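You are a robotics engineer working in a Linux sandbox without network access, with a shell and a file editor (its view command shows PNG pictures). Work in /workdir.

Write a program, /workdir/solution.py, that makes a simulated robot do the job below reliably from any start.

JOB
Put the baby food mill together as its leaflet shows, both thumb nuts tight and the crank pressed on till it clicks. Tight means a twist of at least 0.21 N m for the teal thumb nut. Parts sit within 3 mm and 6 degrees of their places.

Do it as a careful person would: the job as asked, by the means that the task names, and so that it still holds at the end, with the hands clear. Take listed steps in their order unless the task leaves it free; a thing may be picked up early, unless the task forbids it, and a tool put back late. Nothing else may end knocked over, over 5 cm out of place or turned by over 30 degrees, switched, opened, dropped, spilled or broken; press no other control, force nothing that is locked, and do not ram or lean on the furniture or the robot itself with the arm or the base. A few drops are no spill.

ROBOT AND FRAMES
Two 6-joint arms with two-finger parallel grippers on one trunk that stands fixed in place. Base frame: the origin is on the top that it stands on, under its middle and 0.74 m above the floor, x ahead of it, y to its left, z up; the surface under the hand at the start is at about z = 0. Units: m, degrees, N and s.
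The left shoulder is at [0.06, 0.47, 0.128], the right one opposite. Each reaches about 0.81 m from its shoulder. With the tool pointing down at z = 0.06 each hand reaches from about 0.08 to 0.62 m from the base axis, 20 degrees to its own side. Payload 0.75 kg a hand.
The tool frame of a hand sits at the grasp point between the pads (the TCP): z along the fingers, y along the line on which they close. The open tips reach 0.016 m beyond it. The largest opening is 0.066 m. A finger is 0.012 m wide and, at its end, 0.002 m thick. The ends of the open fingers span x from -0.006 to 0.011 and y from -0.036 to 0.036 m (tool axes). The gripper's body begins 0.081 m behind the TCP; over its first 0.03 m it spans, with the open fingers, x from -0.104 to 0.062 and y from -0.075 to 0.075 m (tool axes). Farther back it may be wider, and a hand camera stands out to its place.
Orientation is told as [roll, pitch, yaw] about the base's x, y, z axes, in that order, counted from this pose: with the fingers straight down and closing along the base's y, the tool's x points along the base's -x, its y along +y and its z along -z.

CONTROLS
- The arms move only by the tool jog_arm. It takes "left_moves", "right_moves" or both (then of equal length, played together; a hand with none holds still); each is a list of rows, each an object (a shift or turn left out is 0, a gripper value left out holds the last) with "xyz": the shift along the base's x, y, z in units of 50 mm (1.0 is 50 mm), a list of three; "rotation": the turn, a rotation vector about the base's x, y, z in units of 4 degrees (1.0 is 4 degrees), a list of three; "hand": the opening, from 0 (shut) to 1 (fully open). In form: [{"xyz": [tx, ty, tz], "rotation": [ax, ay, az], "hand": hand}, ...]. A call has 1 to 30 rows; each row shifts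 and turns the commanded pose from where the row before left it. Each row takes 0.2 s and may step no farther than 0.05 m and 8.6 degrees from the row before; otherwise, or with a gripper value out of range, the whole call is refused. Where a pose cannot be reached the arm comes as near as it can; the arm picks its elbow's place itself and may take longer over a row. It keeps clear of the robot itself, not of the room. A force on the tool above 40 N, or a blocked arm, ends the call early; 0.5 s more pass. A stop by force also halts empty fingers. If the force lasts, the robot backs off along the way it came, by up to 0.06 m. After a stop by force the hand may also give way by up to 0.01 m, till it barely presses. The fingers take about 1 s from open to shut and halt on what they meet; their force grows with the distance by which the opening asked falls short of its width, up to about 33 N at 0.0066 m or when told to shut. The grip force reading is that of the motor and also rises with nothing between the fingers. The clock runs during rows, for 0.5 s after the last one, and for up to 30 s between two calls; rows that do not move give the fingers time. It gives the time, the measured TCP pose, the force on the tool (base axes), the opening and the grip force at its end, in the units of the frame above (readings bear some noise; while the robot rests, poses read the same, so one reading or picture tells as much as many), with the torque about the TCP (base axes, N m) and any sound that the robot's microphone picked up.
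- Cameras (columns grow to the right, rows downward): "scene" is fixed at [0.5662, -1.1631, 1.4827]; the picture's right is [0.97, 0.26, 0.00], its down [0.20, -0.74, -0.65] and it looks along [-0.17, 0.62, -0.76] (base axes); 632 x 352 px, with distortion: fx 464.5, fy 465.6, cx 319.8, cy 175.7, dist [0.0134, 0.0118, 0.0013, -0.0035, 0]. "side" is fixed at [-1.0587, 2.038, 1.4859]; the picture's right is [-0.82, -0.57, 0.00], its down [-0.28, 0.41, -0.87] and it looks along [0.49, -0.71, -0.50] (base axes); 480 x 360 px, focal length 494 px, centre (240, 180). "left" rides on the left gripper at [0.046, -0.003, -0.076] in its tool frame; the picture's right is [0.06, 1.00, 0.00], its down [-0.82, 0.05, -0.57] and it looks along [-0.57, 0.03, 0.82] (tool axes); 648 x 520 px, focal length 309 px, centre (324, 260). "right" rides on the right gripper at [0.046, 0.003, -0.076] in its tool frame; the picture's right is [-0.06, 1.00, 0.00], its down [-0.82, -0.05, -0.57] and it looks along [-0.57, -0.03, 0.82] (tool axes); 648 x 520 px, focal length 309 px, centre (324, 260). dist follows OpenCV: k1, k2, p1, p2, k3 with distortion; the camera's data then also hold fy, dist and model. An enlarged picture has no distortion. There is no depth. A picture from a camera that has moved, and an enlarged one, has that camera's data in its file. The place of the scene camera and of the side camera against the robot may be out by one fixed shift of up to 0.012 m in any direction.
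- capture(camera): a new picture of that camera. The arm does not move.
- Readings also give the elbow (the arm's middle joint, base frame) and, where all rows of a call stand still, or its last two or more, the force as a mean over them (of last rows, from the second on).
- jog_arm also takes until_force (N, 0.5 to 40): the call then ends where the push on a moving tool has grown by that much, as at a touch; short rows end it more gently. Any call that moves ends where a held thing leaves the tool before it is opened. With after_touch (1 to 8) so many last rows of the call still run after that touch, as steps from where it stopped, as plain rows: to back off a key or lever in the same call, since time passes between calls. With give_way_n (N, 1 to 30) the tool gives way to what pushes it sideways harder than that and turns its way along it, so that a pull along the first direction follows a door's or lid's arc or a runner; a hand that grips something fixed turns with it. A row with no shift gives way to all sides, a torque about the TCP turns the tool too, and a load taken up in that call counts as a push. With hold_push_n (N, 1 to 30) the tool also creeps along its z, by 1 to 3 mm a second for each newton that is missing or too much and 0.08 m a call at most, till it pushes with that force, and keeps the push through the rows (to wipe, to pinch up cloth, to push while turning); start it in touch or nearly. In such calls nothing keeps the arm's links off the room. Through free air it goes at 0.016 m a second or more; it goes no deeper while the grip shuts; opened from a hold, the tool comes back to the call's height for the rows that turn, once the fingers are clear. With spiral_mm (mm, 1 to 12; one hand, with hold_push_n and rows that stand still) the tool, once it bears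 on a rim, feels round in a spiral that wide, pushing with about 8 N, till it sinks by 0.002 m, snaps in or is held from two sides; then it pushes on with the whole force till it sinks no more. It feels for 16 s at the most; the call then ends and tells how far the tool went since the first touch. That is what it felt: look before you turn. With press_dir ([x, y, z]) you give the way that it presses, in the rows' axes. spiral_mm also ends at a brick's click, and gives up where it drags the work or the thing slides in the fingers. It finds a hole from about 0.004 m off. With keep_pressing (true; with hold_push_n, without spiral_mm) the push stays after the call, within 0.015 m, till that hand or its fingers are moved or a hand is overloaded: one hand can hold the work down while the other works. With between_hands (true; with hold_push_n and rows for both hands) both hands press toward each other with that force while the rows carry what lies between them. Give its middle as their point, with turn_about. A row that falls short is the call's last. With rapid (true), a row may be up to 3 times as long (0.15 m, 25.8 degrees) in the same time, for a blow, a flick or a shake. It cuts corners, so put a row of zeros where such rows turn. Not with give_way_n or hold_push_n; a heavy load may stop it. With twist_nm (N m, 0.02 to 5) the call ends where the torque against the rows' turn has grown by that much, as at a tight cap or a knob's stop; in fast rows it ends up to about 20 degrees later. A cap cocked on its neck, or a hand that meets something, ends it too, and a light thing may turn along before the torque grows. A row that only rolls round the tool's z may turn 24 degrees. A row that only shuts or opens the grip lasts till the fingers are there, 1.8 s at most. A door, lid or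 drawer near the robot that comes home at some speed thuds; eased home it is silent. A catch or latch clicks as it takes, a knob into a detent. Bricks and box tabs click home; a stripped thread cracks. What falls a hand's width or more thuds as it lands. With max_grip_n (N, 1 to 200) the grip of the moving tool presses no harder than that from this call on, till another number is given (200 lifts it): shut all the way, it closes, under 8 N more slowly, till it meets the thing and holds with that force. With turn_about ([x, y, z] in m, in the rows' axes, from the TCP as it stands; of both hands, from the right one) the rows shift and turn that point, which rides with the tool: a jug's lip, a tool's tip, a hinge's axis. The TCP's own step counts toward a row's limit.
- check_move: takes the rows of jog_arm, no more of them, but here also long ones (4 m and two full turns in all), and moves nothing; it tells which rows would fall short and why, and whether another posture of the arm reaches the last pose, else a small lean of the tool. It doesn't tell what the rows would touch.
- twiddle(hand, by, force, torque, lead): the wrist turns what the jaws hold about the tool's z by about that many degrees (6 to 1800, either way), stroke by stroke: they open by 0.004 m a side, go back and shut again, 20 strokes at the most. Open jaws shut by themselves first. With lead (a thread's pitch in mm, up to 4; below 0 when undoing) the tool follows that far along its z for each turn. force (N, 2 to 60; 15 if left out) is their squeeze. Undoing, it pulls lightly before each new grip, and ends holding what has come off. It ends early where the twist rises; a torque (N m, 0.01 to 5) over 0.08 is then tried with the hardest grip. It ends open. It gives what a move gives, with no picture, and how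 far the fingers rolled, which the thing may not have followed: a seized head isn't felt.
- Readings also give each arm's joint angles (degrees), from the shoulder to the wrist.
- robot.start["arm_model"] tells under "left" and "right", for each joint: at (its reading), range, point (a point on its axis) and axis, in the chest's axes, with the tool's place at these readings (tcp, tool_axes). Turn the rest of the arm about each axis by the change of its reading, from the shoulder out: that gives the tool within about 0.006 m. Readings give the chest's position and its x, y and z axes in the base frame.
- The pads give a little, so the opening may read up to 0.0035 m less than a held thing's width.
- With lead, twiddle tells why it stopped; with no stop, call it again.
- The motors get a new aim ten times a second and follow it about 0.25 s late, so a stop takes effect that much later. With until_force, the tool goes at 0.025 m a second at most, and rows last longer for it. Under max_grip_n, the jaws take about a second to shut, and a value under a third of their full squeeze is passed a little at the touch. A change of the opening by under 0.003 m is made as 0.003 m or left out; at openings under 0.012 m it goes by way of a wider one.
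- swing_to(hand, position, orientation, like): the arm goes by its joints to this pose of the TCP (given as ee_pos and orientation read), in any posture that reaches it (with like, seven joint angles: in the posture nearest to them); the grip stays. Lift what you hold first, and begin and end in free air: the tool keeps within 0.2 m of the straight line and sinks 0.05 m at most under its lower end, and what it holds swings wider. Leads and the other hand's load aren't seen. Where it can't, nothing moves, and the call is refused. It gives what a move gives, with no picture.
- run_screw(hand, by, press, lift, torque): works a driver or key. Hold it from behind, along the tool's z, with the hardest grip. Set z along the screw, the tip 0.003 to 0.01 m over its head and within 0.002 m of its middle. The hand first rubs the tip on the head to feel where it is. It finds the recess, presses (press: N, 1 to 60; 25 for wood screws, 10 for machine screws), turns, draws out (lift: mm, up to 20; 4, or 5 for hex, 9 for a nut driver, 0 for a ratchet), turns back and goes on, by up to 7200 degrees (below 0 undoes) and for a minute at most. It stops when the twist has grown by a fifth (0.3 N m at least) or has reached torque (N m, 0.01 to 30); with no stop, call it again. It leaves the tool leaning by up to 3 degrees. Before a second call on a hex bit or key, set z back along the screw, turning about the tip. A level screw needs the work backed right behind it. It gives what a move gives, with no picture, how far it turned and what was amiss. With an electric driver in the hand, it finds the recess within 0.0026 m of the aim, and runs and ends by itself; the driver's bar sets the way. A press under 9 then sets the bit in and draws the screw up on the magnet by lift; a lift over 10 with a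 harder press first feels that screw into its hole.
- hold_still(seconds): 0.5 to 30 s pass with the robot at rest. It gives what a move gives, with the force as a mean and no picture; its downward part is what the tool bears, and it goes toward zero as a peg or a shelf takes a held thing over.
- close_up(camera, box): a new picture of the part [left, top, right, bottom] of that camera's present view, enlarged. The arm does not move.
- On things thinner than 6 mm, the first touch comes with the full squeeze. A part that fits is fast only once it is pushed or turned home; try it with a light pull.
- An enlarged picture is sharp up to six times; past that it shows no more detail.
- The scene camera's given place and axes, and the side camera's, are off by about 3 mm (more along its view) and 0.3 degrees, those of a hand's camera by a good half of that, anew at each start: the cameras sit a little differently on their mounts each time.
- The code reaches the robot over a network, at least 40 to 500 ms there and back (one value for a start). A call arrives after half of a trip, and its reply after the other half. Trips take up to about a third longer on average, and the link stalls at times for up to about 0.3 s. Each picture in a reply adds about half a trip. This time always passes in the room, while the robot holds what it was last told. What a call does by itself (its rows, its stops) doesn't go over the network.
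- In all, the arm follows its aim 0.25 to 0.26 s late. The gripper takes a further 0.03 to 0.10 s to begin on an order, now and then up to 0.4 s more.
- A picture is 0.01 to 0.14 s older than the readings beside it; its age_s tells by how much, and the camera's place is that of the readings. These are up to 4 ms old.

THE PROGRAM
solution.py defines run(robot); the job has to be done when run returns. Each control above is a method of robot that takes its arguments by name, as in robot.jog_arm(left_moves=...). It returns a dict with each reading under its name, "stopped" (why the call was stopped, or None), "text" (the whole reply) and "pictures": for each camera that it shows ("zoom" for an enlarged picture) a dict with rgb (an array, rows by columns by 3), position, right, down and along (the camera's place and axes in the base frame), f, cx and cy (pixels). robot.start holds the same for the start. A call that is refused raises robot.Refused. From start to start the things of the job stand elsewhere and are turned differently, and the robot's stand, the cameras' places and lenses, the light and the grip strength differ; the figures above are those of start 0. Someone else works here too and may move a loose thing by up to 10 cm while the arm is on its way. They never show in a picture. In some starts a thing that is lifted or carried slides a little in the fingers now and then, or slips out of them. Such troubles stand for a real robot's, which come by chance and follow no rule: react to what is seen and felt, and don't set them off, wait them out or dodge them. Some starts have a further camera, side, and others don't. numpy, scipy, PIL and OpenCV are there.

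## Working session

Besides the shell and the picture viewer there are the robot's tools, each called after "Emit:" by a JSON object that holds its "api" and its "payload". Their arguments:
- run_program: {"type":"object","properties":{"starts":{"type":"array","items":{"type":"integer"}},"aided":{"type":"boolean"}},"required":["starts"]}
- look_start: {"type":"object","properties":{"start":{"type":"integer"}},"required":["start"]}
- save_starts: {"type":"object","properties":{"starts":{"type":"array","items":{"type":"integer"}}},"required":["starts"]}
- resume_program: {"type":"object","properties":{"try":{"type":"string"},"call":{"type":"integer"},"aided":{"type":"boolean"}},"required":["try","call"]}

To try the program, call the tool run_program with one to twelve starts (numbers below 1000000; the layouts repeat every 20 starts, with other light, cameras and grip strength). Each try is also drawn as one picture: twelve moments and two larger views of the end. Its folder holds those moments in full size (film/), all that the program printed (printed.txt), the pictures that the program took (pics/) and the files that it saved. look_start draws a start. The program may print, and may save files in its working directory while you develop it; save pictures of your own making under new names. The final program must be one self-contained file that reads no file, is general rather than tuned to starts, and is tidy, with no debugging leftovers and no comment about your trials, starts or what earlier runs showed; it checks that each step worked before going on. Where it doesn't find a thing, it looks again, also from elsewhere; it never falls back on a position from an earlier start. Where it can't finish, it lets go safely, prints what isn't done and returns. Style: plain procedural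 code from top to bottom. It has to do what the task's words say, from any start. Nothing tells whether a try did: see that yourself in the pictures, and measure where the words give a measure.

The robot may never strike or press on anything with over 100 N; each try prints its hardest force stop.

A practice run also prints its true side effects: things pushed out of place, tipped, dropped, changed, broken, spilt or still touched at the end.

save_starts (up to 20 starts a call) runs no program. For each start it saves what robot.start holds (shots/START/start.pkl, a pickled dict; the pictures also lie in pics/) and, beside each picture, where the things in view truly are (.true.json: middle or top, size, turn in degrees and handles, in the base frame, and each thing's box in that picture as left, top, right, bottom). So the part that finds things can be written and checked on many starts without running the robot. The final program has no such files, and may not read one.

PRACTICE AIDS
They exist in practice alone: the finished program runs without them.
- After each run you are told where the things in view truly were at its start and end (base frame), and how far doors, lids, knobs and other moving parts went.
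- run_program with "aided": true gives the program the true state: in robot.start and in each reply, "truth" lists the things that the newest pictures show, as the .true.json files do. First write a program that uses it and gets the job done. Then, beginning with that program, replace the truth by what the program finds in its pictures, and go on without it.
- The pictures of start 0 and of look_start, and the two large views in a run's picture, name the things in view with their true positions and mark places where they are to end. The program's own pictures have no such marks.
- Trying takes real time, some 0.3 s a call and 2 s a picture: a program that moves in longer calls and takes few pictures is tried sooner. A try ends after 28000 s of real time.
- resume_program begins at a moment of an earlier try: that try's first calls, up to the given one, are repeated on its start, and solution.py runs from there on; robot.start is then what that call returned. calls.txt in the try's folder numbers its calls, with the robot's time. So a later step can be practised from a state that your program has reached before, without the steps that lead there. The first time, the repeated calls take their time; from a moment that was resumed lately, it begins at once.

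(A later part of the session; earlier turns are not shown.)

```bash
cd /workdir; cat src/d_arm.py src/e_room.py
```

```text
# ---------------------------------------------------------------- the arms

HANDS = ('left', 'right')
SIDE = {'left': 1, 'right': -1}
OTHER = {'left': 'right', 'right': 'left'}
JOINTS = [0, 1, 3, 4, 5, 6]
EASY = np.array([[-175, -104, 18, -110, 12, -175], [175, 70, 158, 110, 126, 175]])[:, :, None]
OPEN = 66
state = {}
arms = {}


class Trouble(Exception):
    """A step did not go as it should."""


def call(control, **arguments):
    reply = getattr(state['robot'], control)(**arguments)
    if 'left_ee_pos' in reply:
        state['reply'] = reply
    state['heard'] += str(reply.get('heard', ''))
    return reply


def set_up(robot):
    state.update(robot=robot, reply=robot.start, heard='', watching=False)
    chest = frame(robot.start['chest position'], np.array(robot.start['chest axes']).T)
    for hand in HANDS:
        model = robot.start['arm_model'][hand]
        u, _, vt = np.linalg.svd(np.array(model['tool_axes']).T)
        arms[hand] = dict(at=np.radians(model['at'])[JOINTS], limits=np.radians(np.clip(np.array(model['range'])[JOINTS], *EASY)),
                          axes=unit(np.array(model['axis'])[JOINTS]) @ chest[:3, :3].T,
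                          points=apply(chest, model['point'])[JOINTS], tool=chest @ frame(model['tcp'], u @ vt),
                          offsets=np.zeros(6), footing=np.eye(4), base=np.eye(4), mount=np.eye(4), fingers=np.zeros(6),
                          trim=np.zeros(6), gains=np.ones(3), held=None)
        straight, _, points = chain(hand, np.zeros(6))
        upper, fore, reach = np.diff(np.vstack([points[[1, 2, 4]], straight[:3, 3]]), axis=0)
        arms[hand]['links'] = (*np.linalg.norm([upper, fore, reach], axis=1), atan2(upper[0], upper[2]))
        view = view_of(robot.start['pictures'][hand])
        arms[hand].update(lens=inv(read_pose(hand)) @ view['camera'], size=view['size'], f=view['f'], command=joints(hand))


def chain(hand, q):
    """The tool's pose for these joint angles, its Jacobian and the joints' places."""
    arm, T, axes, points = arms[hand], np.eye(4), [], []
    for axis, point, change in zip(arm['axes'], arm['points'], q - arm['at']):
        axes.append(T[:3, :3] @ axis)
        points.append(T[:3, :3] @ point + T[:3, 3])
        R = cv2.Rodrigues(axis * change)[0]
        T = T @ frame(point - R @ point, R)
    T, axes, points = T @ arm['tool'], np.array(axes), np.array(points)
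    return T, np.r_[np.cross(axes, T[:3, 3] - points).T, axes.T], points


def read_pose(hand):
    axes = Rotation.from_euler('xyz', state['reply'][hand + '_orientation'], degrees=True).as_matrix()
    return frame(state['reply'][hand + '_ee_pos'], axes) @ DOWN


def joints(hand, read=None):
    """The joint angles, made finer with a reading of the tool's pose."""
    q = np.radians(state['reply'][hand + '_joint angles'])[JOINTS]
    T, J, _ = chain(hand, q)
    return q + np.linalg.solve(J.T @ J + 1e-5 * np.eye(6), J.T @ gap(T, read_pose(hand) if read is None else read))


def tool(hand, q=None):
    """Where the tool truly is, by the calibration."""
    q = joints(hand) if q is None else q
    return arms[hand]['base'] @ chain(hand, q + arms[hand]['offsets'])[0]


def opening(hand):
    return int(round(state['reply'][hand + '_grip_width'] / MM))


def rough_posture(hand, pose, margin=6):
    """Joint readings that put the tool within a millimetre or two of this pose, or None where the arm cannot get there with ease."""
    arm = arms[hand]
    goal = inv(arm['base']) @ pose
    upper, fore, reach, crook = arm['links']
    x, y, z = goal[:3, 3] - reach * goal[:3, 2] - arm['points'][1]
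    bend = (x * x + y * y + z * z - upper ** 2 - fore ** 2) / (2 * upper * fore)
    if abs(bend) > 1:
        return None
    bend, bearing = acos(bend), atan2(y, x)
    lean = atan2(hypot(x, y), z) - atan2(fore * sin(bend), upper + fore * cos(bend))
    R = motion((0, 0, 0, 0, -lean - bend, 0))[:3, :3] @ motion((0, 0, 0, 0, 0, -bearing))[:3, :3] @ goal[:3, :3]
    mirror = -SIDE[hand]
    q = np.array([mirror * bearing, lean - crook, bend + crook, mirror * atan2(R[1, 2], R[0, 2]),
                  atan2(hypot(R[0, 2], R[1, 2]), R[2, 2]), mirror * atan2(R[2, 1], -R[2, 0])]) - arm['offsets']
    return q if np.minimum(q - arm['limits'][:, 0], arm['limits'][:, 1] - q).min() > margin * np.pi / 180 else None


def posture(hand, pose, margin=1):
    """The same, made exact."""
    q = rough_posture(hand, pose, margin)
    for _ in () if q is None else range(2):
        T, J, _ = chain(hand, q + arms[hand]['offsets'])
        q = q + np.linalg.solve(J.T @ J + 1e-5 * np.eye(6), J.T @ gap(T, inv(arms[hand]['base']) @ pose))
    return q


def lag(hand, q, direction):
    """How far the command has to lead each joint: by its sag and, in the direction of travel, by its friction."""
    T, J, points = chain(hand, q)
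    centres = np.array([points[1] + points[2], points[2] + points[4], points[4] + T[:3, 3]]) / 2
    load = np.array([sum(J[3:, j] @ np.cross(centre - points[j], UP * weight)
                         for last, centre, weight in zip((1, 2, 4), centres, (7.8, 7.5, 7.5)) if j <= last) for j in range(6)])
    friction = np.array([0.12, 0.06, 0.05, 0.13, 0.13, 0.08]) + 0.1 * np.abs(load)
    return np.radians(np.array([0, 0.14, 0.13, 0.5, 0.3, 0]) * load + direction * friction) + arms[hand]['trim']


def send(hand, path, **options):
    """Command these joint angles one after the other, as rows of the tool. Tells whether all were carried out."""
    arm, rows, ends = arms[hand], [], [arms[hand]['command']]
    for q in path:
        start = ends[-1]
        step = gap(chain(hand, start)[0], chain(hand, q)[0])
        count = int(max(np.linalg.norm(step[:3]) / 0.047, np.degrees(np.linalg.norm(step[3:])) / 8.2)) + 1
        for k in range(1, count + 1):
            ends.append(start + (q - start) * k / count)
            step = gap(chain(hand, ends[-2])[0], chain(hand, ends[-1])[0])
            rows.append({'xyz': (step[:3] / 0.05).tolist(), 'rotation': (np.degrees(step[3:]) / 4).tolist()})
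    for first in range(0, len(rows), 30):
        reply = call('jog_arm', **{hand + '_moves': rows[first:first + 30]}, **options)
        arm['command'] = ends[min(first + 30, len(rows))]
        if reply['stopped'] or 'out of reach' in reply['text']:
            arm['command'] = joints(hand) + lag(hand, joints(hand), 0)
            return False
    return True


def spaced(hand, start, end, speed):
    """Joint angles from start to end, a row's step apart, easing in and out."""
    poses = [chain(hand, start + (end - start) * s)[0] for s in np.linspace(0, 1, 5)]
    steps = np.array([gap(a, b) for a, b in zip(poses, poses[1:])]) * 4
    count = int(np.ceil(max(np.linalg.norm(steps[:, :3], axis=1).max() / (0.2 * speed),
                            np.degrees(np.linalg.norm(steps[:, 3:], axis=1).max()) / 7)))
    pace = np.ones(max(count, 1)) if count < 4 else np.r_[0.35, 0.7, np.ones(count - 2), 0.7, 0.35]
    return [start + (end - start) * s for s in np.cumsum(pace) / pace.sum()]


def drive(hand, path, learn=0.3):
    """Follow the joint angles, taking up the joints' play on the way and letting it go at the end."""
    before = [joints(hand)] * 3 + path
    aims = [q + lag(hand, q, np.clip((q - past) / np.radians(0.06), -1, 1)) for q, past in zip(path, before)]
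    done = send(hand, aims + [aims[-1], path[-1] + lag(hand, path[-1], 0)])
    if done:
        arms[hand]['trim'] = np.clip(arms[hand]['trim'] + learn * (path[-1] - joints(hand)), -0.012, 0.012)
    return done


def glide(hand, pose, speed=0.06, learn=0.3, within=(9, 9)):
    """Move the tool in a straight line, and nudge it until it is within so many millimetres of the pose, sideways and in height.

    Gives what is left of the way: a shift and a rotation vector."""
    start, path = tool(hand), [joints(hand)]
    step = gap(start, pose)
    count = int(max(np.linalg.norm(step[:3]) / (0.2 * speed), np.degrees(np.linalg.norm(step[3:])) / 5)) + 1
    for k in range(1, count + 1):
        path.append(posture(hand, nudged(start, step * k / count), 0))
        if path[-1] is None or abs(path[-1][5] - path[-2][5]) > 1:
            raise Trouble(f'the {hand} arm is at the end of its reach')
    drive(hand, path[1:], learn)
    for _ in range(3):
        miss = gap(tool(hand), pose)[:3]
        off = np.array([np.hypot(*miss[:2]), abs(miss[2])]) / MM
        if np.any(off > within) and off.max() < 8:
            J = chain(hand, joints(hand))[1][:3]
            ease = J * (0.3, 1, 0.05, 1, 1, 0)
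            send(hand, [arms[hand]['command'] + ease.T @ np.linalg.solve(J @ ease.T, np.clip(miss, -3 * MM, 3 * MM) * (off > within)[[0, 0, 1]])])
    return gap(tool(hand), pose)


def pointing(position, yaw=0, pitch=0, roll=0):
    return frame(position) @ turn('z', yaw) @ turn('y', pitch) @ turn('x', roll) @ DOWN


def grip(hand, width, force=200):
    call('jog_arm', **{hand + '_moves': [{'hand': min(width / OPEN, 1)}]}, max_grip_n=force)


# ---------------------------------------------------------------- keeping clear

# The stand's pose and the parts on it, the kinds still wanted, the things that lie about, where the last part was seen
# and the poses of a hand that have come to nothing.
world = dict(stand=None, fitted=[], wanted=[], loose=[], trays=[], last=np.zeros(3), failed=[])
SWERVES = np.array([(x, y, z) for z in (0, 0.04, 0.09, 0.15, 0.22)
                    for x, y in ((0, 0), (-0.07, 0), (0.07, 0), (-0.14, 0), (0.14, 0), (0, 0.1), (0, -0.1))])


def mill(pose=None):
    """The stand and what has been put on it, as kinds and poses."""
    pose = world['stand'] if pose is None else pose
    return [] if pose is None else [(kind, pose @ seat) for kind, seat in [('stand', np.eye(4))] + world['fitted']]


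def bodies(things):
    return [(MESHES[kind], pose) for kind, pose in things]


def lying(but=None):
    return [(thing['kind'], thing['pose']) for thing in world['loose'] if thing is not but]


def carried(hands=HANDS):
    return [(arms[hand]['held']['kind'], tool(hand) @ arms[hand]['held']['grip']) for hand in hands if arms[hand]['held']]


@lru_cache(None)
def trunk():
    """Points on the robot's mast and on the feet of its arms, with the room that it keeps round them."""
    drums = [(np.zeros(3), 50, 600)] + [(arms[hand]['points'][0] * (1, 1, 0), r, h) for hand in HANDS for r, h in ((127, 90), (70, 170))]
    return np.vstack([at + cloud_of(solid(lathe('other', [(0, 0), (r, 0), (r, h), (0, h)], sides=16)), 12 * MM) for at, r, h in drums])


def scenery(but=None):
    """Points on all that stands still."""
    return np.vstack([trunk()] + [apply(pose, cloud(kind)) for kind, pose in mill() + lying(but) + world['trays']])


def obstacles(hand):
    """Points on all that this hand has to keep clear of."""
    other = OTHER[hand]
    places = chain(other, joints(other))[2]
    forearm = np.linspace(places[2], places[4], 20)[:, None] + 0.04 * np.r_[np.eye(3), -np.eye(3)]
    return np.vstack([scenery(), apply(tool(other), hand_cloud()), forearm.reshape(-1, 3)]
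                     + [apply(pose, cloud(kind)) for kind, pose in carried([other])])


def floor(points):
    """The height of the table or tray under each point."""
    height = np.zeros(len(points))
    for _, pose in world['trays']:
        height[np.all(np.abs(apply(inv(pose), points)[:, :2]) < TRAY_HALF, 1)] = TRAY_FLOOR
    return height


def room_ahead(points):
    """How far the points stay short of the leaflet and the pillar, which stand behind the work."""
    if world['stand'] is None:
        return 0.46 - points[:, 0]
    x, y, z = (points - world['stand'][:3, 3]).T
    leaflet = np.max([0.18 + 0.7 * z - x, -0.11 - y, y - 0.36], 0)
    return np.minimum(leaflet, np.max([0.23 - x, -0.31 - y, y + 0.1], 0))


def boxed(points, low, high):
    """Those of the points, given as columns, that lie in a box."""
    for axis in (2, 0, 1):
        points = points[:, (points[axis] > low[axis]) & (points[axis] < high[axis])]
    return points


def clearance(pose, width, points, load=()):
    """The room round a hand at this pose, and round the shells of its load; 30 mm at the most."""
    shells = hand_model(width)['shells'] + list(load)
    corners = np.vstack([shell[0] for shell in shells])
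    placed = apply(pose, corners)
    margins = np.concatenate([np.full(len(shell[0]), shell[2]) for shell in shells])
    least = min(0.03, (np.minimum(2 * (placed[:, 2] - floor(placed) + MM), room_ahead(placed)) - margins).min())
    local = boxed(pose[:3, :3].T @ (points - pose[:3, 3]).T, corners.min(0) - 0.035, corners.max(0) + 0.035)
    for corners, planes, margin in shells:
        close = boxed(local, corners.min(0) - max(least, 0) - margin, corners.max(0) + max(least, 0) + margin)
        least = min(least, (planes[:, :3] @ close + planes[:, 3:]).max(0).min(initial=1) - margin)
    return least


def shifted(hand, q, shift):
    """Joint angles for the tool so shifted, and drawn in towards the shoulder as far as the reach demands."""
    pose = tool(hand, q)
    inward = unit((arms[hand]['points'][1] - pose[:3, 3]) * (1, 1, 0))
    for pull in (0, 0.03, 0.07, 0.12) if np.any(shift) else ():
        there = posture(hand, frame(shift + inward * pull) @ pose)
        if there is not None and abs(there[5] - q[5]) < 1:
            return there
    return q


def travel(hand, goal):
    """Take the arm to these joint angles, over or round whatever is in the way."""
    if goal is None:
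        raise Trouble(f'the {hand} arm is at the end of its reach')
    arms[hand]['base'] = arms[hand]['footing']
    start, points, held = joints(hand), obstacles(hand), arms[hand]['held']
    load = [shell_of(apply(held['grip'], MESHES[held['kind']]['points']), 0)] if held else []
    ends = [(tool(hand, q), clearance(tool(hand, q), opening(hand), points, load)) for q in (start, goal)]

    def spare(a, b, least=-1):
        """How much more room there is than needed on the way from a to b; the search stops below the least."""
        path, room = spaced(hand, a, b, 0.16), 0
        for q in path[3::4] + path[1::4] + path[::2] + [(p + q) / 2 for p, q in zip([a] + path, path)]:
            pose = tool(hand, q)
            needed = min(had + 0.3 * np.linalg.norm(gap(pose, end) * (1, 1, 0.3, 0.1, 0.1, 0.1)) - 2 * MM for end, had in ends)
            room = min(room, clearance(pose, opening(hand), points, load) - min(0.02, needed))
            if room < least:
                break
        return room

    @lru_cache(None)
    def leg(end, number):
        q = shifted(hand, (start, goal)[end], SWERVES[number])
        return q, spare((start, goal)[end], q, -0.012) if number else 0

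    best = (-0.013, None)
    for pair in sorted(product(range(len(SWERVES)), repeat=2), key=lambda pair: np.abs(SWERVES[list(pair)] * (1.5, 1.5, 1)).sum()):
        (first, out), (last, back) = leg(0, pair[0]), leg(1, pair[1])
        if min(out, back) > best[0] + MM:
            room = min(out, back, spare(first, last, best[0] + MM))
            best = (room, [start, first, last, goal]) if room > best[0] + MM else best
        if best[0] >= -MM:
            break
    if best[1] is None:
        raise Trouble(f'the {hand} hand finds no free way')
    if not drive(hand, [q for a, b in zip(best[1], best[1][1:]) if a is not b for q in spaced(hand, a, b, 0.16)], learn=0):
        raise Trouble(f'the {hand} hand was stopped on its way')


def park(hand):
    pose = pointing((0.24, 0.36 * SIDE[hand], 0.26), -30 * SIDE[hand])
    if np.linalg.norm(gap(tool(hand), pose)[:3]) > 0.02:
        travel(hand, posture(hand, pose))


def wake(hand):
    """Rise a little by an absolute order, after which the arm's command is known exactly."""
    q = shifted(hand, joints(hand), 0.03 * UP)
    pose = chain(hand, q)[0] @ DOWN
    try:
        call('swing_to', hand=hand, position=pose[:3, 3].tolist(),
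             orientation=Rotation.from_matrix(pose[:3, :3]).as_euler('xyz', degrees=True).tolist())
        arms[hand]['command'] = q
    except state['robot'].Refused:
        arms[hand]['command'] = joints(hand) + lag(hand, joints(hand), 0)
        drive(hand, spaced(hand, joints(hand), q, 0.06))


# ---------------------------------------------------------------- looking

def lens(hand):
    """The camera's pose in the tool frame."""
    return arms[hand]['mount'] @ arms[hand]['lens']


def look(hand, point=None, span=None):
    """A view from this hand: all of it, or enlarged to a span round a point."""
    size, f = arms[hand]['size'], arms[hand]['f']
    local = None if point is None else apply(inv(tool(hand) @ lens(hand)), point)
    share = 1 if point is None else max(span / max(local[2], 0.01) * f / size[1], 1 / 6)
    if share > 0.8:
        picture = call('capture', camera=hand)['pictures'][hand]
    else:
        half = size * share / 2
        spot = np.clip(size / 2 + f * local[:2] / local[2], half, size - half)
        picture = call('close_up', camera=hand, box=np.r_[spot - half, spot + half].round().astype(int).tolist())['pictures']['zoom']
    view = view_of(picture, arms[hand]['gains'])
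    q = joints(hand, view['camera'] @ inv(arms[hand]['lens']))
    view.update(hand=hand, q=q, tool=tool(hand, q), camera=tool(hand, q) @ lens(hand))
    view['hands'] = [(hand_model(opening(hand))['fingers'], view['tool']),
                     (hand_model(opening(OTHER[hand]))['whole'], tool(OTHER[hand]))]
    return view


def vantages(hand, point, distance, ways, more=np.zeros((0, 3))):
    """Joint angles from which the camera has the point in the free part of its picture.

    Each way is an elevation, a bearing away from the arm's own and a spin about the line of sight, in degrees."""
    points = np.vstack([obstacles(hand), more])
    bearing = np.degrees(np.arctan2(*(point - arms[hand]['points'][0])[1::-1]))
    for elevation, swing, spin in ways:
        sight = frame(point) @ turn('z', bearing + swing) @ turn('y', elevation - 90) @ DOWN @ frame((0, 0, -distance))
        pose = sight @ turn('z', spin) @ turn('y', 14) @ frame(-lens(hand)[:3, 3])
        q = posture(hand, pose, 6)
        if q is not None and clearance(pose, opening(hand), points) > 0.02:
            yield q


def face(hand, point, distance, elevations=(80, 68, 56, 45), swings=(0, 30, -30, 60, -60), spin=0):
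    """Bring the camera to look at the point. Tells whether it could."""
    ways = [(elevation, swing, spin) for elevation in elevations for swing in swings]
    for q in vantages(hand, np.asarray(point, float), distance, ways):
        travel(hand, q)
        return True
    return False


def on_plane(view, spots, height):
    through = rays(view, spots) @ view['camera'][:3, :3].T
    return view['camera'][:3, 3] + through * (height - view['camera'][2, 3]) / np.minimum(through[:, 2:], -1e-3)


def on_table(point):
    """Whether a part could lie here: not on the robot, not on the leaflet and not beyond the hands' reach."""
    behind = world['stand'] is not None and room_ahead(np.array([point * (1, 1, 0)]))[0] < 0
    on_robot = np.hypot(*point[:2]) < 0.06 or any(np.hypot(*(point - arms[hand]['points'][0])[:2]) < 0.105 for hand in HANDS)
    return -0.1 < point[0] < 0.62 and abs(point[1]) < 0.55 and not behind and not on_robot


def patches(view, kind, known):
    """Where patches of the kind's colour lie that the known things do not explain, the largest first."""
    wanted = view['maps'][COLOURS.index(KINDS[kind][0])] > 0.5
    wanted &= cv2.dilate(silhouette(view, bodies(known), KINDS[kind][0]) | silhouette(view, view['hands']), np.ones((9, 9))) == 0
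    _, labels, stats, spots = cv2.connectedComponentsWithStats(cv2.morphologyEx(wanted.astype(np.uint8), cv2.MORPH_CLOSE, np.ones((5, 5))))
    found = []
    for area, spot in sorted(zip(stats[1:, 4], spots[1:].tolist()), reverse=True):
        point = on_plane(view, spot, 0.015)[0]
        area *= (apply(inv(view['camera']), point)[2] / view['f']) ** 2
        if on_table(point) and 0.012 < area / extent(kind) ** 2 < 1.2:
            found.append(point)
    return found


def gleam(view, kind):
    """A map of where a part of this kind may have lost its colour in the glare."""
    match = view['maps'][COLOURS.index(KINDS[kind][0])]
    return 0.8 * (1 - match) * view['maps'][COLOURS.index('steel')] * ramp(view['lab'][..., 0], 55, 70) * (kind != 'sieve')


def recognise(view, kind, point, known, doubt=(3, 6)):
    """The pose in which a part of this kind best explains the picture near the point, with a score up to one.

    doubt is that about its height (mm) and its lean (degrees)."""
    colour, is_round, downs = KINDS[kind]
    mesh, others = MESHES[kind], view['hands'] + bodies(known)
    shrink = int(np.clip(extent(kind) / 40 * view['f'] / np.linalg.norm(view['camera'][:3, 3] - point), 1, 8))
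    size = tuple(view['size'] // shrink)
    seen = view['maps'][COLOURS.index(colour)] + 0.6 * gleam(view, kind)
    seen = cv2.resize(seen[:size[1] * shrink, :size[0] * shrink], size, interpolation=cv2.INTER_AREA)
    free = 1.0 - (silhouette(view, view['hands'], None, shrink) | silhouette(view, bodies(known), colour, shrink))
    votes = np.pad(((2 * seen - 1) * free).astype(np.float32), 12)
    guesses = []
    for number, down in enumerate(downs):
        for yaw in range(0, 1 if is_round and not down[0] else 360, 18):
            pose = frame((*point[:2], 2 * MM)) @ turn('z', yaw) @ resting(kind, down)
            mask = silhouette(view, [(mesh, pose)], colour, shrink)
            x, y, w, h = cv2.boundingRect(mask)
            if w:
                fits = cv2.matchTemplate(votes[y:y + h + 24, x:x + w + 24], mask[y:y + h, x:x + w].astype(np.float32), cv2.TM_CCORR)
                _, score, _, shift = cv2.minMaxLoc(fits)
                spot = pixels(view, middle(kind, pose))
                a, b = on_plane(view, [spot, spot + shrink * (np.array(shift) - 12)], middle(kind, pose)[2])
                guesses.append((score, number, frame(b - a) @ pose))
    guesses.sort(key=lambda guess: -guess[0])
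    tried, best = [], (0.0, None)
    for score, number, pose in guesses:
        if tried.count(number) < 2 and score > 0.4 * guesses[0][0]:
            tried.append(number)
            move, share, _ = fit([view], [(mesh, pose)], others, frame(middle(kind, pose)), (8, 8, doubt[0], doubt[1], doubt[1], 15),
                                 max(4, extent(kind) / MM / 18), 400)
            score = share * overlap(view, kind, move @ pose, others) * (0.88 if number else 1)
            best = max(best, (score, move @ pose), key=lambda pair: pair[0])
    return best


def overlap(view, kind, pose, others):
    """How much of a part's own colour shows where it should, and no more of it just round about; from zero to one."""
    colour = COLOURS.index(KINDS[kind][0])
    flat = pixels(view, apply(pose, MESHES[kind]['points']))
    low, high = flat.min(0) - 0.12 * np.ptp(flat, axis=0), flat.max(0) + 0.12 * np.ptp(flat, axis=0)
    spots = np.stack(np.meshgrid(*np.linspace(np.maximum(low, 0), np.minimum(high, view['size'] - 1), 44).T), -1).reshape(-1, 2)
    spots = spots[np.all((spots >= 0) & (spots <= view['size'] - 1), 1)]
    _, colours, _, owner = cast(view, [(MESHES[kind], pose)] + others, spots)
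    seen, shine = (image[tuple(spots.round().astype(int).T[::-1])] for image in (view['maps'][colour], gleam(view, kind)))
    own = (owner == 0) & (colours == colour)
    return float(seen[own].sum() / max(np.sum(1 - shine[own]) + seen[owner < 0].sum(), 8))
```

```bash
cd /workdir; cat src/f_survey.py src/g_plan.py
```

```text
# ---------------------------------------------------------------- calibration

TABLE = np.array([0.89, 1.0, 0.85])


def balance(hand, view):
    """Set the camera's white balance by the pale green of the table."""
    spots = np.mgrid[:view['size'][0]:4, :view['size'][1]:4].reshape(2, -1).T
    colours = view['raw'][spots[:, 1], spots[:, 0]]
    near = np.linalg.norm(on_plane(view, spots, 0) - (0.25, 0, 0), axis=1) < 0.24
    colours = colours[near & (colours.max(1) < 0.95) & (colours.max(1) > 0.25) & (colours.min(1) > 0.65 * colours.max(1))]
    if len(colours) > 200:
        greenness = colours[:, 1] / (colours[:, 0] + colours[:, 2])
        table = np.median(colours[greenness > np.percentile(greenness, 60)], 0)
        arms[hand]['gains'] = np.clip(TABLE * table[1] / table, 0.85, 1.15)


def find_stand(hand, swing):
    """The first sight of the stand, with a camera whose place is only roughly known."""
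    for x, y in ((0.28, 0.04), (0.28, 0.2), (0.28, -0.12), (0.16, 0.04), (0.38, 0.04)):
        if face(hand, (x, y, 0.03), 0.4, (66, 56, 46), (swing, 0)):
            view = look(hand)
            for point in patches(view, 'stand', [])[:2]:
                score, pose = recognise(view, 'stand', point, [], (20, 6))
                if score > 0.3:
                    return view, pose if pose[1, 0] < 0 else pose @ turn('z', 180)
    raise Trouble('the stand is not to be seen')


def adjust(sightings):
    """Find the joint offsets, the arms' footings and the stand's place that best agree with all sights of the stand."""
    doubt = np.r_[np.radians([2.5] * 6), [3 * MM] * 3, np.radians([0.3] * 3), [0.5 * MM] * 3, np.radians([0.2] * 3)]
    first = world['stand']

    def misses(x):
        world['stand'] = frame((*(first[:2, 3] + x[36:38] * 0.1), 0)) @ turn('z', np.degrees(np.arctan2(first[1, 0], first[0, 0]) + x[38]))
        for hand, values in zip(HANDS, x[:36].reshape(2, 18) * doubt):
            arms[hand].update(offsets=values[:6], footing=motion(values[6:12]), base=motion(values[6:12]),
                              mount=motion(values[12:] + arms[hand]['fingers']))
        return np.concatenate([x] + [weight @ step_of(inv(world['stand']) @ tool(hand, q) @ lens(hand) @ seen)
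                                     for hand, q, seen, weight in sightings])

    misses(least_squares(misses, np.zeros(39), max_nfev=8).x)


def calibrate(hand, earlier):
    """Let the hand look at the stand from several sides, and at its own fingertips. Gives all sightings so far."""
    shifts = []
    for swing in (0, 25, -25):
        sightings = []
        for way in (None, (75, 0, 0), (60, 0, 0), (60, 35, 50), (65, -30, -55), (44, -30, 0), (44, 35, -15)):
            if way is None:
                view, pose = find_stand(hand, swing)
                balance(hand, view)
            elif face(hand, middle('stand', world['stand']) - 0.02 * UP, 0.31, (way[0], way[0] - 12, way[0] - 22), (way[1], way[1] / 2, 0), way[2]):
                view, pose = look(hand), world['stand']
            else:
                continue
            move = fit([view], [(hand_model(OPEN)['blades'], view['tool'])], [], view['tool'], (3, 3, 3, 0.1, 0.1, 0.1), 6)[0]
            shifts.append(step_of(inv(view['tool']) @ inv(move) @ view['tool'] @ arms[hand]['mount']))
            arms[hand]['fingers'] = np.r_[np.median(shifts, 0)[:3], 0, 0, 0]
            if way:
                pose = fit([view], bodies(mill(pose)), view['hands'], pose, (4, 4, 4, 1, 1, 1), 8)[0] @ pose
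            move, share, doubt = fit([view], bodies(mill(pose)), view['hands'], pose, (20, 20, 20, 5, 5, 5), 2)
            if share > 0.5 and (way is None or np.linalg.norm(gap(world['stand'], move @ pose) * (1, 1, 1, 0.2, 0.2, 0.2)) < 0.012):
                doubt += np.diag(np.r_[[0.3 * MM] * 3, np.radians([0.1] * 3)] ** 2)
                sightings.append((hand, view['q'], inv(view['camera']) @ move @ pose, np.linalg.cholesky(np.linalg.inv(doubt)).T))
                world['stand'] = world['stand'] if earlier or way else pose
                adjust(earlier + sightings)
            elif way is None:
                break
        if len(sightings) > 3:
            return earlier + sightings
    raise Trouble(f'the {hand} camera does not see the stand well enough')


# ---------------------------------------------------------------- finding the parts

def sweep(hand, places):
    """Views from above of these places on the table."""
    for x, y in places:
        ahead = -np.degrees(np.arctan2(y - arms[hand]['points'][0, 1], x - arms[hand]['points'][0, 0]))
        if face(hand, (x, y, 0), 0.36, (82, 72, 62, 50), (ahead, ahead / 2, 0)):
            yield look(hand)


def find_tray(hand, views):
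    """Note where the tray on this hand's side lies, since its rim is in the fingers' way."""
    cell = 2 * MM
    grid = np.stack(np.meshgrid(np.arange(0.05, 0.6, cell), np.arange(0, 0.55, cell) * SIDE[hand], 6 * MM, indexing='ij'), -1)[:, :, 0]
    votes = np.zeros(grid.shape[:2], np.float32)
    for view in views:
        image = (2 * view['maps'][COLOURS.index('tray')] - 1) * (1 - silhouette(view, view['hands'] + bodies(mill() + lying())))
        votes += cv2.remap(image, pixels(view, grid).astype(np.float32), None, cv2.INTER_LINEAR)
    best = (0.3, None)
    for yaw in range(-20, 21):
        offsets = apply(turn('z', -yaw), np.mgrid[-85:86, -85:86, :1].reshape(3, -1).T * (cell, cell * SIDE[hand], 0))
        inside = np.all(np.abs(offsets[:, :2]) < TRAY_HALF, 1).reshape(171, 171)
        _, score, _, (j, i) = cv2.minMaxLoc(cv2.filter2D(np.clip(votes, -1, 1), -1, np.float32(inside / inside.sum()), borderType=cv2.BORDER_CONSTANT))
        best = max(best, (score, frame(grid[i, j] * (1, 1, 0)) @ turn('z', yaw)), key=lambda pair: pair[0])
    if best[1] is not None:
        world['trays'].append((hand + ' tray', best[1]))


def in_plain_view(view, kind, pose):
    spots = pixels(view, apply(pose, cloud(kind)[::len(cloud(kind)) // 40]))
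    spots = spots[np.all((spots > 0) & (spots < view['size']), 1)]
    depth = cast(view, view['hands'] + bodies(mill()), spots)[0]
    return np.sum(depth > apply(inv(view['camera']), pose[:3, 3])[2]) > 36


def take_stock(view):
    """Bring the list of loose parts up to date with what the view shows."""
    known = view['hands'] + bodies(mill())
    world['loose'] = [thing for thing in world['loose']
                      if not in_plain_view(view, thing['kind'], thing['pose']) or overlap(view, thing['kind'], thing['pose'], known) > 0.12]
    seen = []
    for kind in world['wanted']:
        for point in patches(view, kind, mill())[:6]:
            score, pose = recognise(view, kind, point, mill())
            if score > 0.25 and on_table(middle(kind, pose)):
                seen.append(dict(kind=kind, pose=pose, score=score))
    for thing in seen:
        note(thing)


def note(thing):
    """Add a sighting to the loose parts, unless a better one lies in the same place."""
    centre = middle(thing['kind'], thing['pose'])
    rivals = [other for other in world['loose']
              if np.linalg.norm(middle(other['kind'], other['pose']) - centre) < 0.4 * min(extent(thing['kind']), extent(other['kind']))]
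    if all(other['score'] < thing['score'] + 0.15 * (other['kind'] == thing['kind']) for other in rivals):
        world['loose'] = [other for other in world['loose'] if not any(other is rival for rival in rivals)] + [thing]


def survey(hand):
    """Look over this hand's side of the table."""
    views = []
    for view in sweep(hand, [(x, 0.28 * SIDE[hand]) for x in (0.13, 0.28, 0.43)]):
        take_stock(view)
        views.append(view)
    return views


# ---------------------------------------------------------------- choosing a grasp

ANY = tuple(range(0, 360, 15))
ACROSS = (0, 180)
TILTS = (0, 8, 16, 25, 35, 45, 55, 65, 80)

# Where the pads may take each kind: the point, the bearings about the part's axis, the cant of the hand (90 degrees to take
# a lying part by its ends), the width and the cost of this choice.
GRASPS = dict(
    cup=[((0, 0, 34), ANY, 0, 54, 0)],
    hopper=[((x, 0, 48), ACROSS, 0, 21, 0) for x in (-POST, POST)],
    sieve=[((0, 0, 12), ANY, 0, 14, 0)],
    paddle=[((0, 0, 45), ANY, 0, 8, 0), ((0, 0, 57), ANY, 0, 8, 0.3), ((0, 0, 34), ANY, 0, 8, 0.3)],
    sleeve=[((0, 0, 15), ANY, 0, 18, 0)] + [((0, 0, 12.5), ANY, cant, 25, 1) for cant in (-90, 90)],
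    bridge=[((x, 0, 8), ACROSS, 0, 16, abs(x) / 25) for x in (-24, 24, -45, 45)],
    nut=[((0, 0, 11), ANY, 0, 29, 0)],
    crank=[((0, 0, 14), ACROSS, 0, 25, 0), ((36, 0, 35), ANY, 0, 16, 1)] + [((0, 0, 11.5), ANY, cant, 23, 0) for cant in (-90, 90)])
SQUEEZE = dict(cup=14)
DETOUR = 6


def effort(hand, pose, width, points, *shifts):
    """How awkward it is for the hand to be at this pose and to go by each of the shifts; infinite if it cannot."""
    q = rough_posture(hand, pose) if pose[2, 2] < -0.15 else None
    ways = [q] if q is None else [rough_posture(hand, frame(shift) @ pose, 3) for shift in shifts]
    if any(way is None or abs(way[5] - q[5]) > 1 for way in ways):
        return np.inf
    elbow, roll, spin = np.degrees([min(way[2] for way in ways + [q]), q[3], q[5]])
    room = clearance(pose, width, points) / MM if elbow > 34 else 0
    cost = (max(0, 7 - room) / 2.5) ** 2 + (max(0, 80 - elbow) / 20) ** 2 + (roll / 60) ** 2 + (spin / 150) ** 2
    cost += 3 * sum(np.linalg.norm(pose[:3, 3] - other[:3, 3]) < 0.015 and np.linalg.norm(gap(pose, other)[3:]) < 0.35 for other in world['failed'])
    return cost if room > 1 else np.inf


def near(points, pose):
    return points[np.linalg.norm(points - pose[:3, 3], axis=1) < 0.3]


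def best_goal(hand, grip_pose, width, goals, rise, points, memory):
    """Of the goals, each a cost and a pose for a part held thus, the easiest for the hand, with its whole cost."""
    best = (np.inf, None)
    for cost, goal in goals:
        if cost < best[0]:
            pose = goal @ inv(grip_pose)
            key = (hand, width, np.round(pose * 2000).astype(int).tobytes())
            if key not in memory:
                memory[key] = effort(hand, pose, width + 8, points, rise * UP)
            best = min(best, (cost + memory[key], goal), key=lambda pair: pair[0])
    return best


@lru_cache(None)
def grasps(kind, up):
    """The grasps that come from above on a part whose own direction up is this, the cheapest first."""
    level = np.degrees(np.arctan2(up[1], up[0])) % 15 if np.hypot(up[0], up[1]) > 0.3 else 0
    tilts = (0,) if kind == 'nut' and up[2] > 0.9 else {sign * tilt for tilt in TILTS for sign in (1, -1)}
    found = []
    for (point, bearings, cant, width, cost), tilt in product(GRASPS[kind], tilts):
        for bearing in () if cant and tilt else bearings:
            axes = turn('z', bearing + level * (bearings is ANY)) @ turn('x', cant) @ turn('y', tilt) @ DOWN
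            _, roll, slant = up @ axes[:3, :3]
            for depth, shallow in ((6, 0), (3.5, 0.8), (1.5, 2.5)) if slant < -0.3 and abs(roll) < 0.3 else ():
                grasp = frame(np.array(point) * MM) @ axes @ frame(np.array([-0.5 if kind == 'nut' else -PAD, 0, depth - TIP]) * MM)
                found.append((cost + shallow + (tilt / 40) ** 2 + 2 * (1 + slant) + 12 * roll ** 2, width, grasp))
    return sorted(found, key=lambda option: option[0])


def choose(kind, pose, points, goals, rise, memory, limit=30):
    """The hand and the grasp that best take a part from this pose to one of the goals and to a height above it; or None."""
    here = np.vstack([near(points, pose), apply(pose, cloud(kind))])
    best = dict(cost=limit)
    for (cost, width, grasp), hand in product(grasps(kind, tuple(pose[2, :3].round(2))), HANDS):
        at, key = pose @ grasp, (hand, grasp.tobytes())
        for spread, narrow in ((min(width + 20, OPEN), 0), (width + 9, 1)):
            if cost + narrow + memory.get(key, goals[0][0]) < best['cost']:
                taking = cost + narrow + effort(hand, at, spread, here, 0.03 * UP, -0.06 * at[:3, 2])
                if key not in memory and taking + goals[0][0] < best['cost']:
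                    memory[key] = best_goal(hand, inv(grasp), width, goals, rise, points, memory)[0]
                if taking + memory.get(key, np.inf) < best['cost']:
                    best = dict(cost=taking + memory[key], hand=hand, grasp=grasp, width=width, spread=spread)
    return best if 'hand' in best else None


def spun(kind, pose):
    """The goals that a pose stands for, as the part may be turned about the upright; the leaflet's way comes first."""
    spins = sorted(ACROSS if kind in ('hopper', 'bridge') else ANY, key=lambda spin: min(spin, 360 - spin))
    off = dict(paddle=lambda spin: min(spin % 180, -spin % 180), crank=lambda spin: min(spin, 360 - spin)).get(kind, lambda spin: 0)
    return [(np.sign(off(spin)) * 2 + off(spin) / 90, pose @ turn('z', spin)) for spin in spins]


def free_places(kind, down, points):
    """A few poses, each with its cost, in which a part can rest on the table or a tray with this side down."""
    attitude = resting(kind, down)
    radius = np.linalg.norm(apply(attitude, MESHES[kind]['points'])[:, :2], axis=1).max()
    points = points[::3]
    needed = np.where(points[:, 2] < 0.08, radius, 0.06)
    places, chosen = [], []
    for x, y in product(np.arange(0.1, 0.46, 0.015), np.arange(-0.3, 0.35, 0.015)):
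        place = np.array([[x, y, 0]])
        room = min((np.hypot(*(points - place)[:, :2].T) - needed).min(), room_ahead(place)[0] - max(radius, 0.06))
        reach = max(np.hypot(*(place - arms[hand]['points'][0])[0, :2]) for hand in HANDS)
        if room > 0.005:
            places.append((max(0, 0.04 - room) / 0.02, max(0, reach - 0.5) / 0.03, place[0] + UP * floor(place)[0]))
    for cramped, _, place in sorted(places, key=lambda option: option[0] + option[1]):
        if len(chosen) < 8 and all(np.linalg.norm(place - other[:3, 3] + attitude[:3, 3]) > 0.08 for _, other in chosen):
            chosen.append((cramped / 2, frame(place) @ attitude))
    return chosen


def swivelled(kind, pose, degrees):
    """The pose, turned about the upright through the part's middle."""
    centre = frame(middle(kind, pose))
    return centre @ turn('z', degrees) @ inv(centre) @ pose


def rim_under(thing):
    """Where a sleeve stands astride a tray's rim, on which it wedges: a frame at its foot, with x along the rim and y outwards."""
    for _, tray in world['trays'] if thing['kind'] == 'sleeve' and thing['pose'][2, 2] > 0.7 else ():
        x, y, _ = apply(inv(tray), thing['pose'][:3, 3])
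        beyond = np.array([y, -x, -y, x]) - np.tile(TRAY_HALF[::-1] - 2 * MM, 2)
        if abs(beyond.max()) < 8 * MM:
            return frame(thing['pose'][:3, 3], (tray @ turn('z', 90 * beyond.argmax()))[:3, :3])
    return None


def plan_rocking(thing, rim, points):
    """A grasp along the rim, with the sways that lever first one wall of the sleeve off it and then the other."""
    best = dict(cost=np.inf)
    for hand, way, bearing, tilt in product(HANDS, ACROSS, (90, -90), (0, 20, -20)):
        at = rim @ frame((0, 0, 8 * MM)) @ turn('z', bearing) @ turn('y', tilt) @ DOWN @ frame((-PAD * MM, 0, -TIP * MM))
        edge = rim @ turn('z', way) @ frame((9 * MM, 0, 0))
        sways = [raised(edge @ turn('y', lean) @ inv(edge), max(0, 18 - lean) * back * 0.3 * MM)
                 for back, leans in enumerate((range(8, 41, 4), (28, 20, 14, 8, 3, -2, -6))) for lean in leans]
        cost = abs(tilt) / 10 + sum(effort(hand, raised(pose, 6 * MM), width, points, 0.03 * UP)
                                    for pose, width in ((at, 38), (sways[8] @ at, 18), (sways[-1] @ at, 18)))
        if cost < best['cost']:
            best = dict(cost=cost, hand=hand, grasp=inv(thing['pose']) @ at, width=18, spread=38, sways=sways, rim=rim)
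    return best if 'hand' in best else None


def plan_for(thing, goals, rise):
    """How to take a part. With it, where the part is better set down and taken anew, the goals for that."""
    kind, pose, points, memory = thing['kind'], thing['pose'], scenery(thing), {}
    if rim_under(thing) is not None:
        return plan_rocking(thing, rim_under(thing), points), None
    direct = choose(kind, pose, points, goals, rise, memory)
    limit = direct['cost'] - DETOUR if direct else 30
    sides = [down for down in KINDS[kind][2] if abs(unit(down)[2]) < 0.5 and (pose[2, 2] < 0.7 or kind == 'crank')]
    stops = []
    for down in ([] if kind == 'crank' or pose[2, 2] < -0.5 else [-UP]) + sorted(sides, key=lambda down: down @ pose[2, :3])[:1]:
        alike_all_round = down[2] == -1 and kind not in ('hopper', 'bridge')
        for cost, place in free_places(kind, down, points) if limit > 2 else ():
            for spin in range(0, 360, 360 if alike_all_round else 30):
                enough = min([limit, 16] + [stop[0] + 3 for stop in stops])
                onward = choose(kind, swivelled(kind, place, spin), points, goals, rise, memory, enough - cost)
                if onward or pose[2, 2] < -0.5:
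                    stops += [(cost + (onward['cost'] if onward else 16), swivelled(kind, place, spin + more))
                              for more in (ANY if alike_all_round else (0,))]
    stops = sorted(stops, key=lambda stop: stop[0])[:120]
    detour = choose(kind, pose, points, stops, 0.03, {}, limit) if stops else None
    return (detour, stops) if detour else (direct, None)
```

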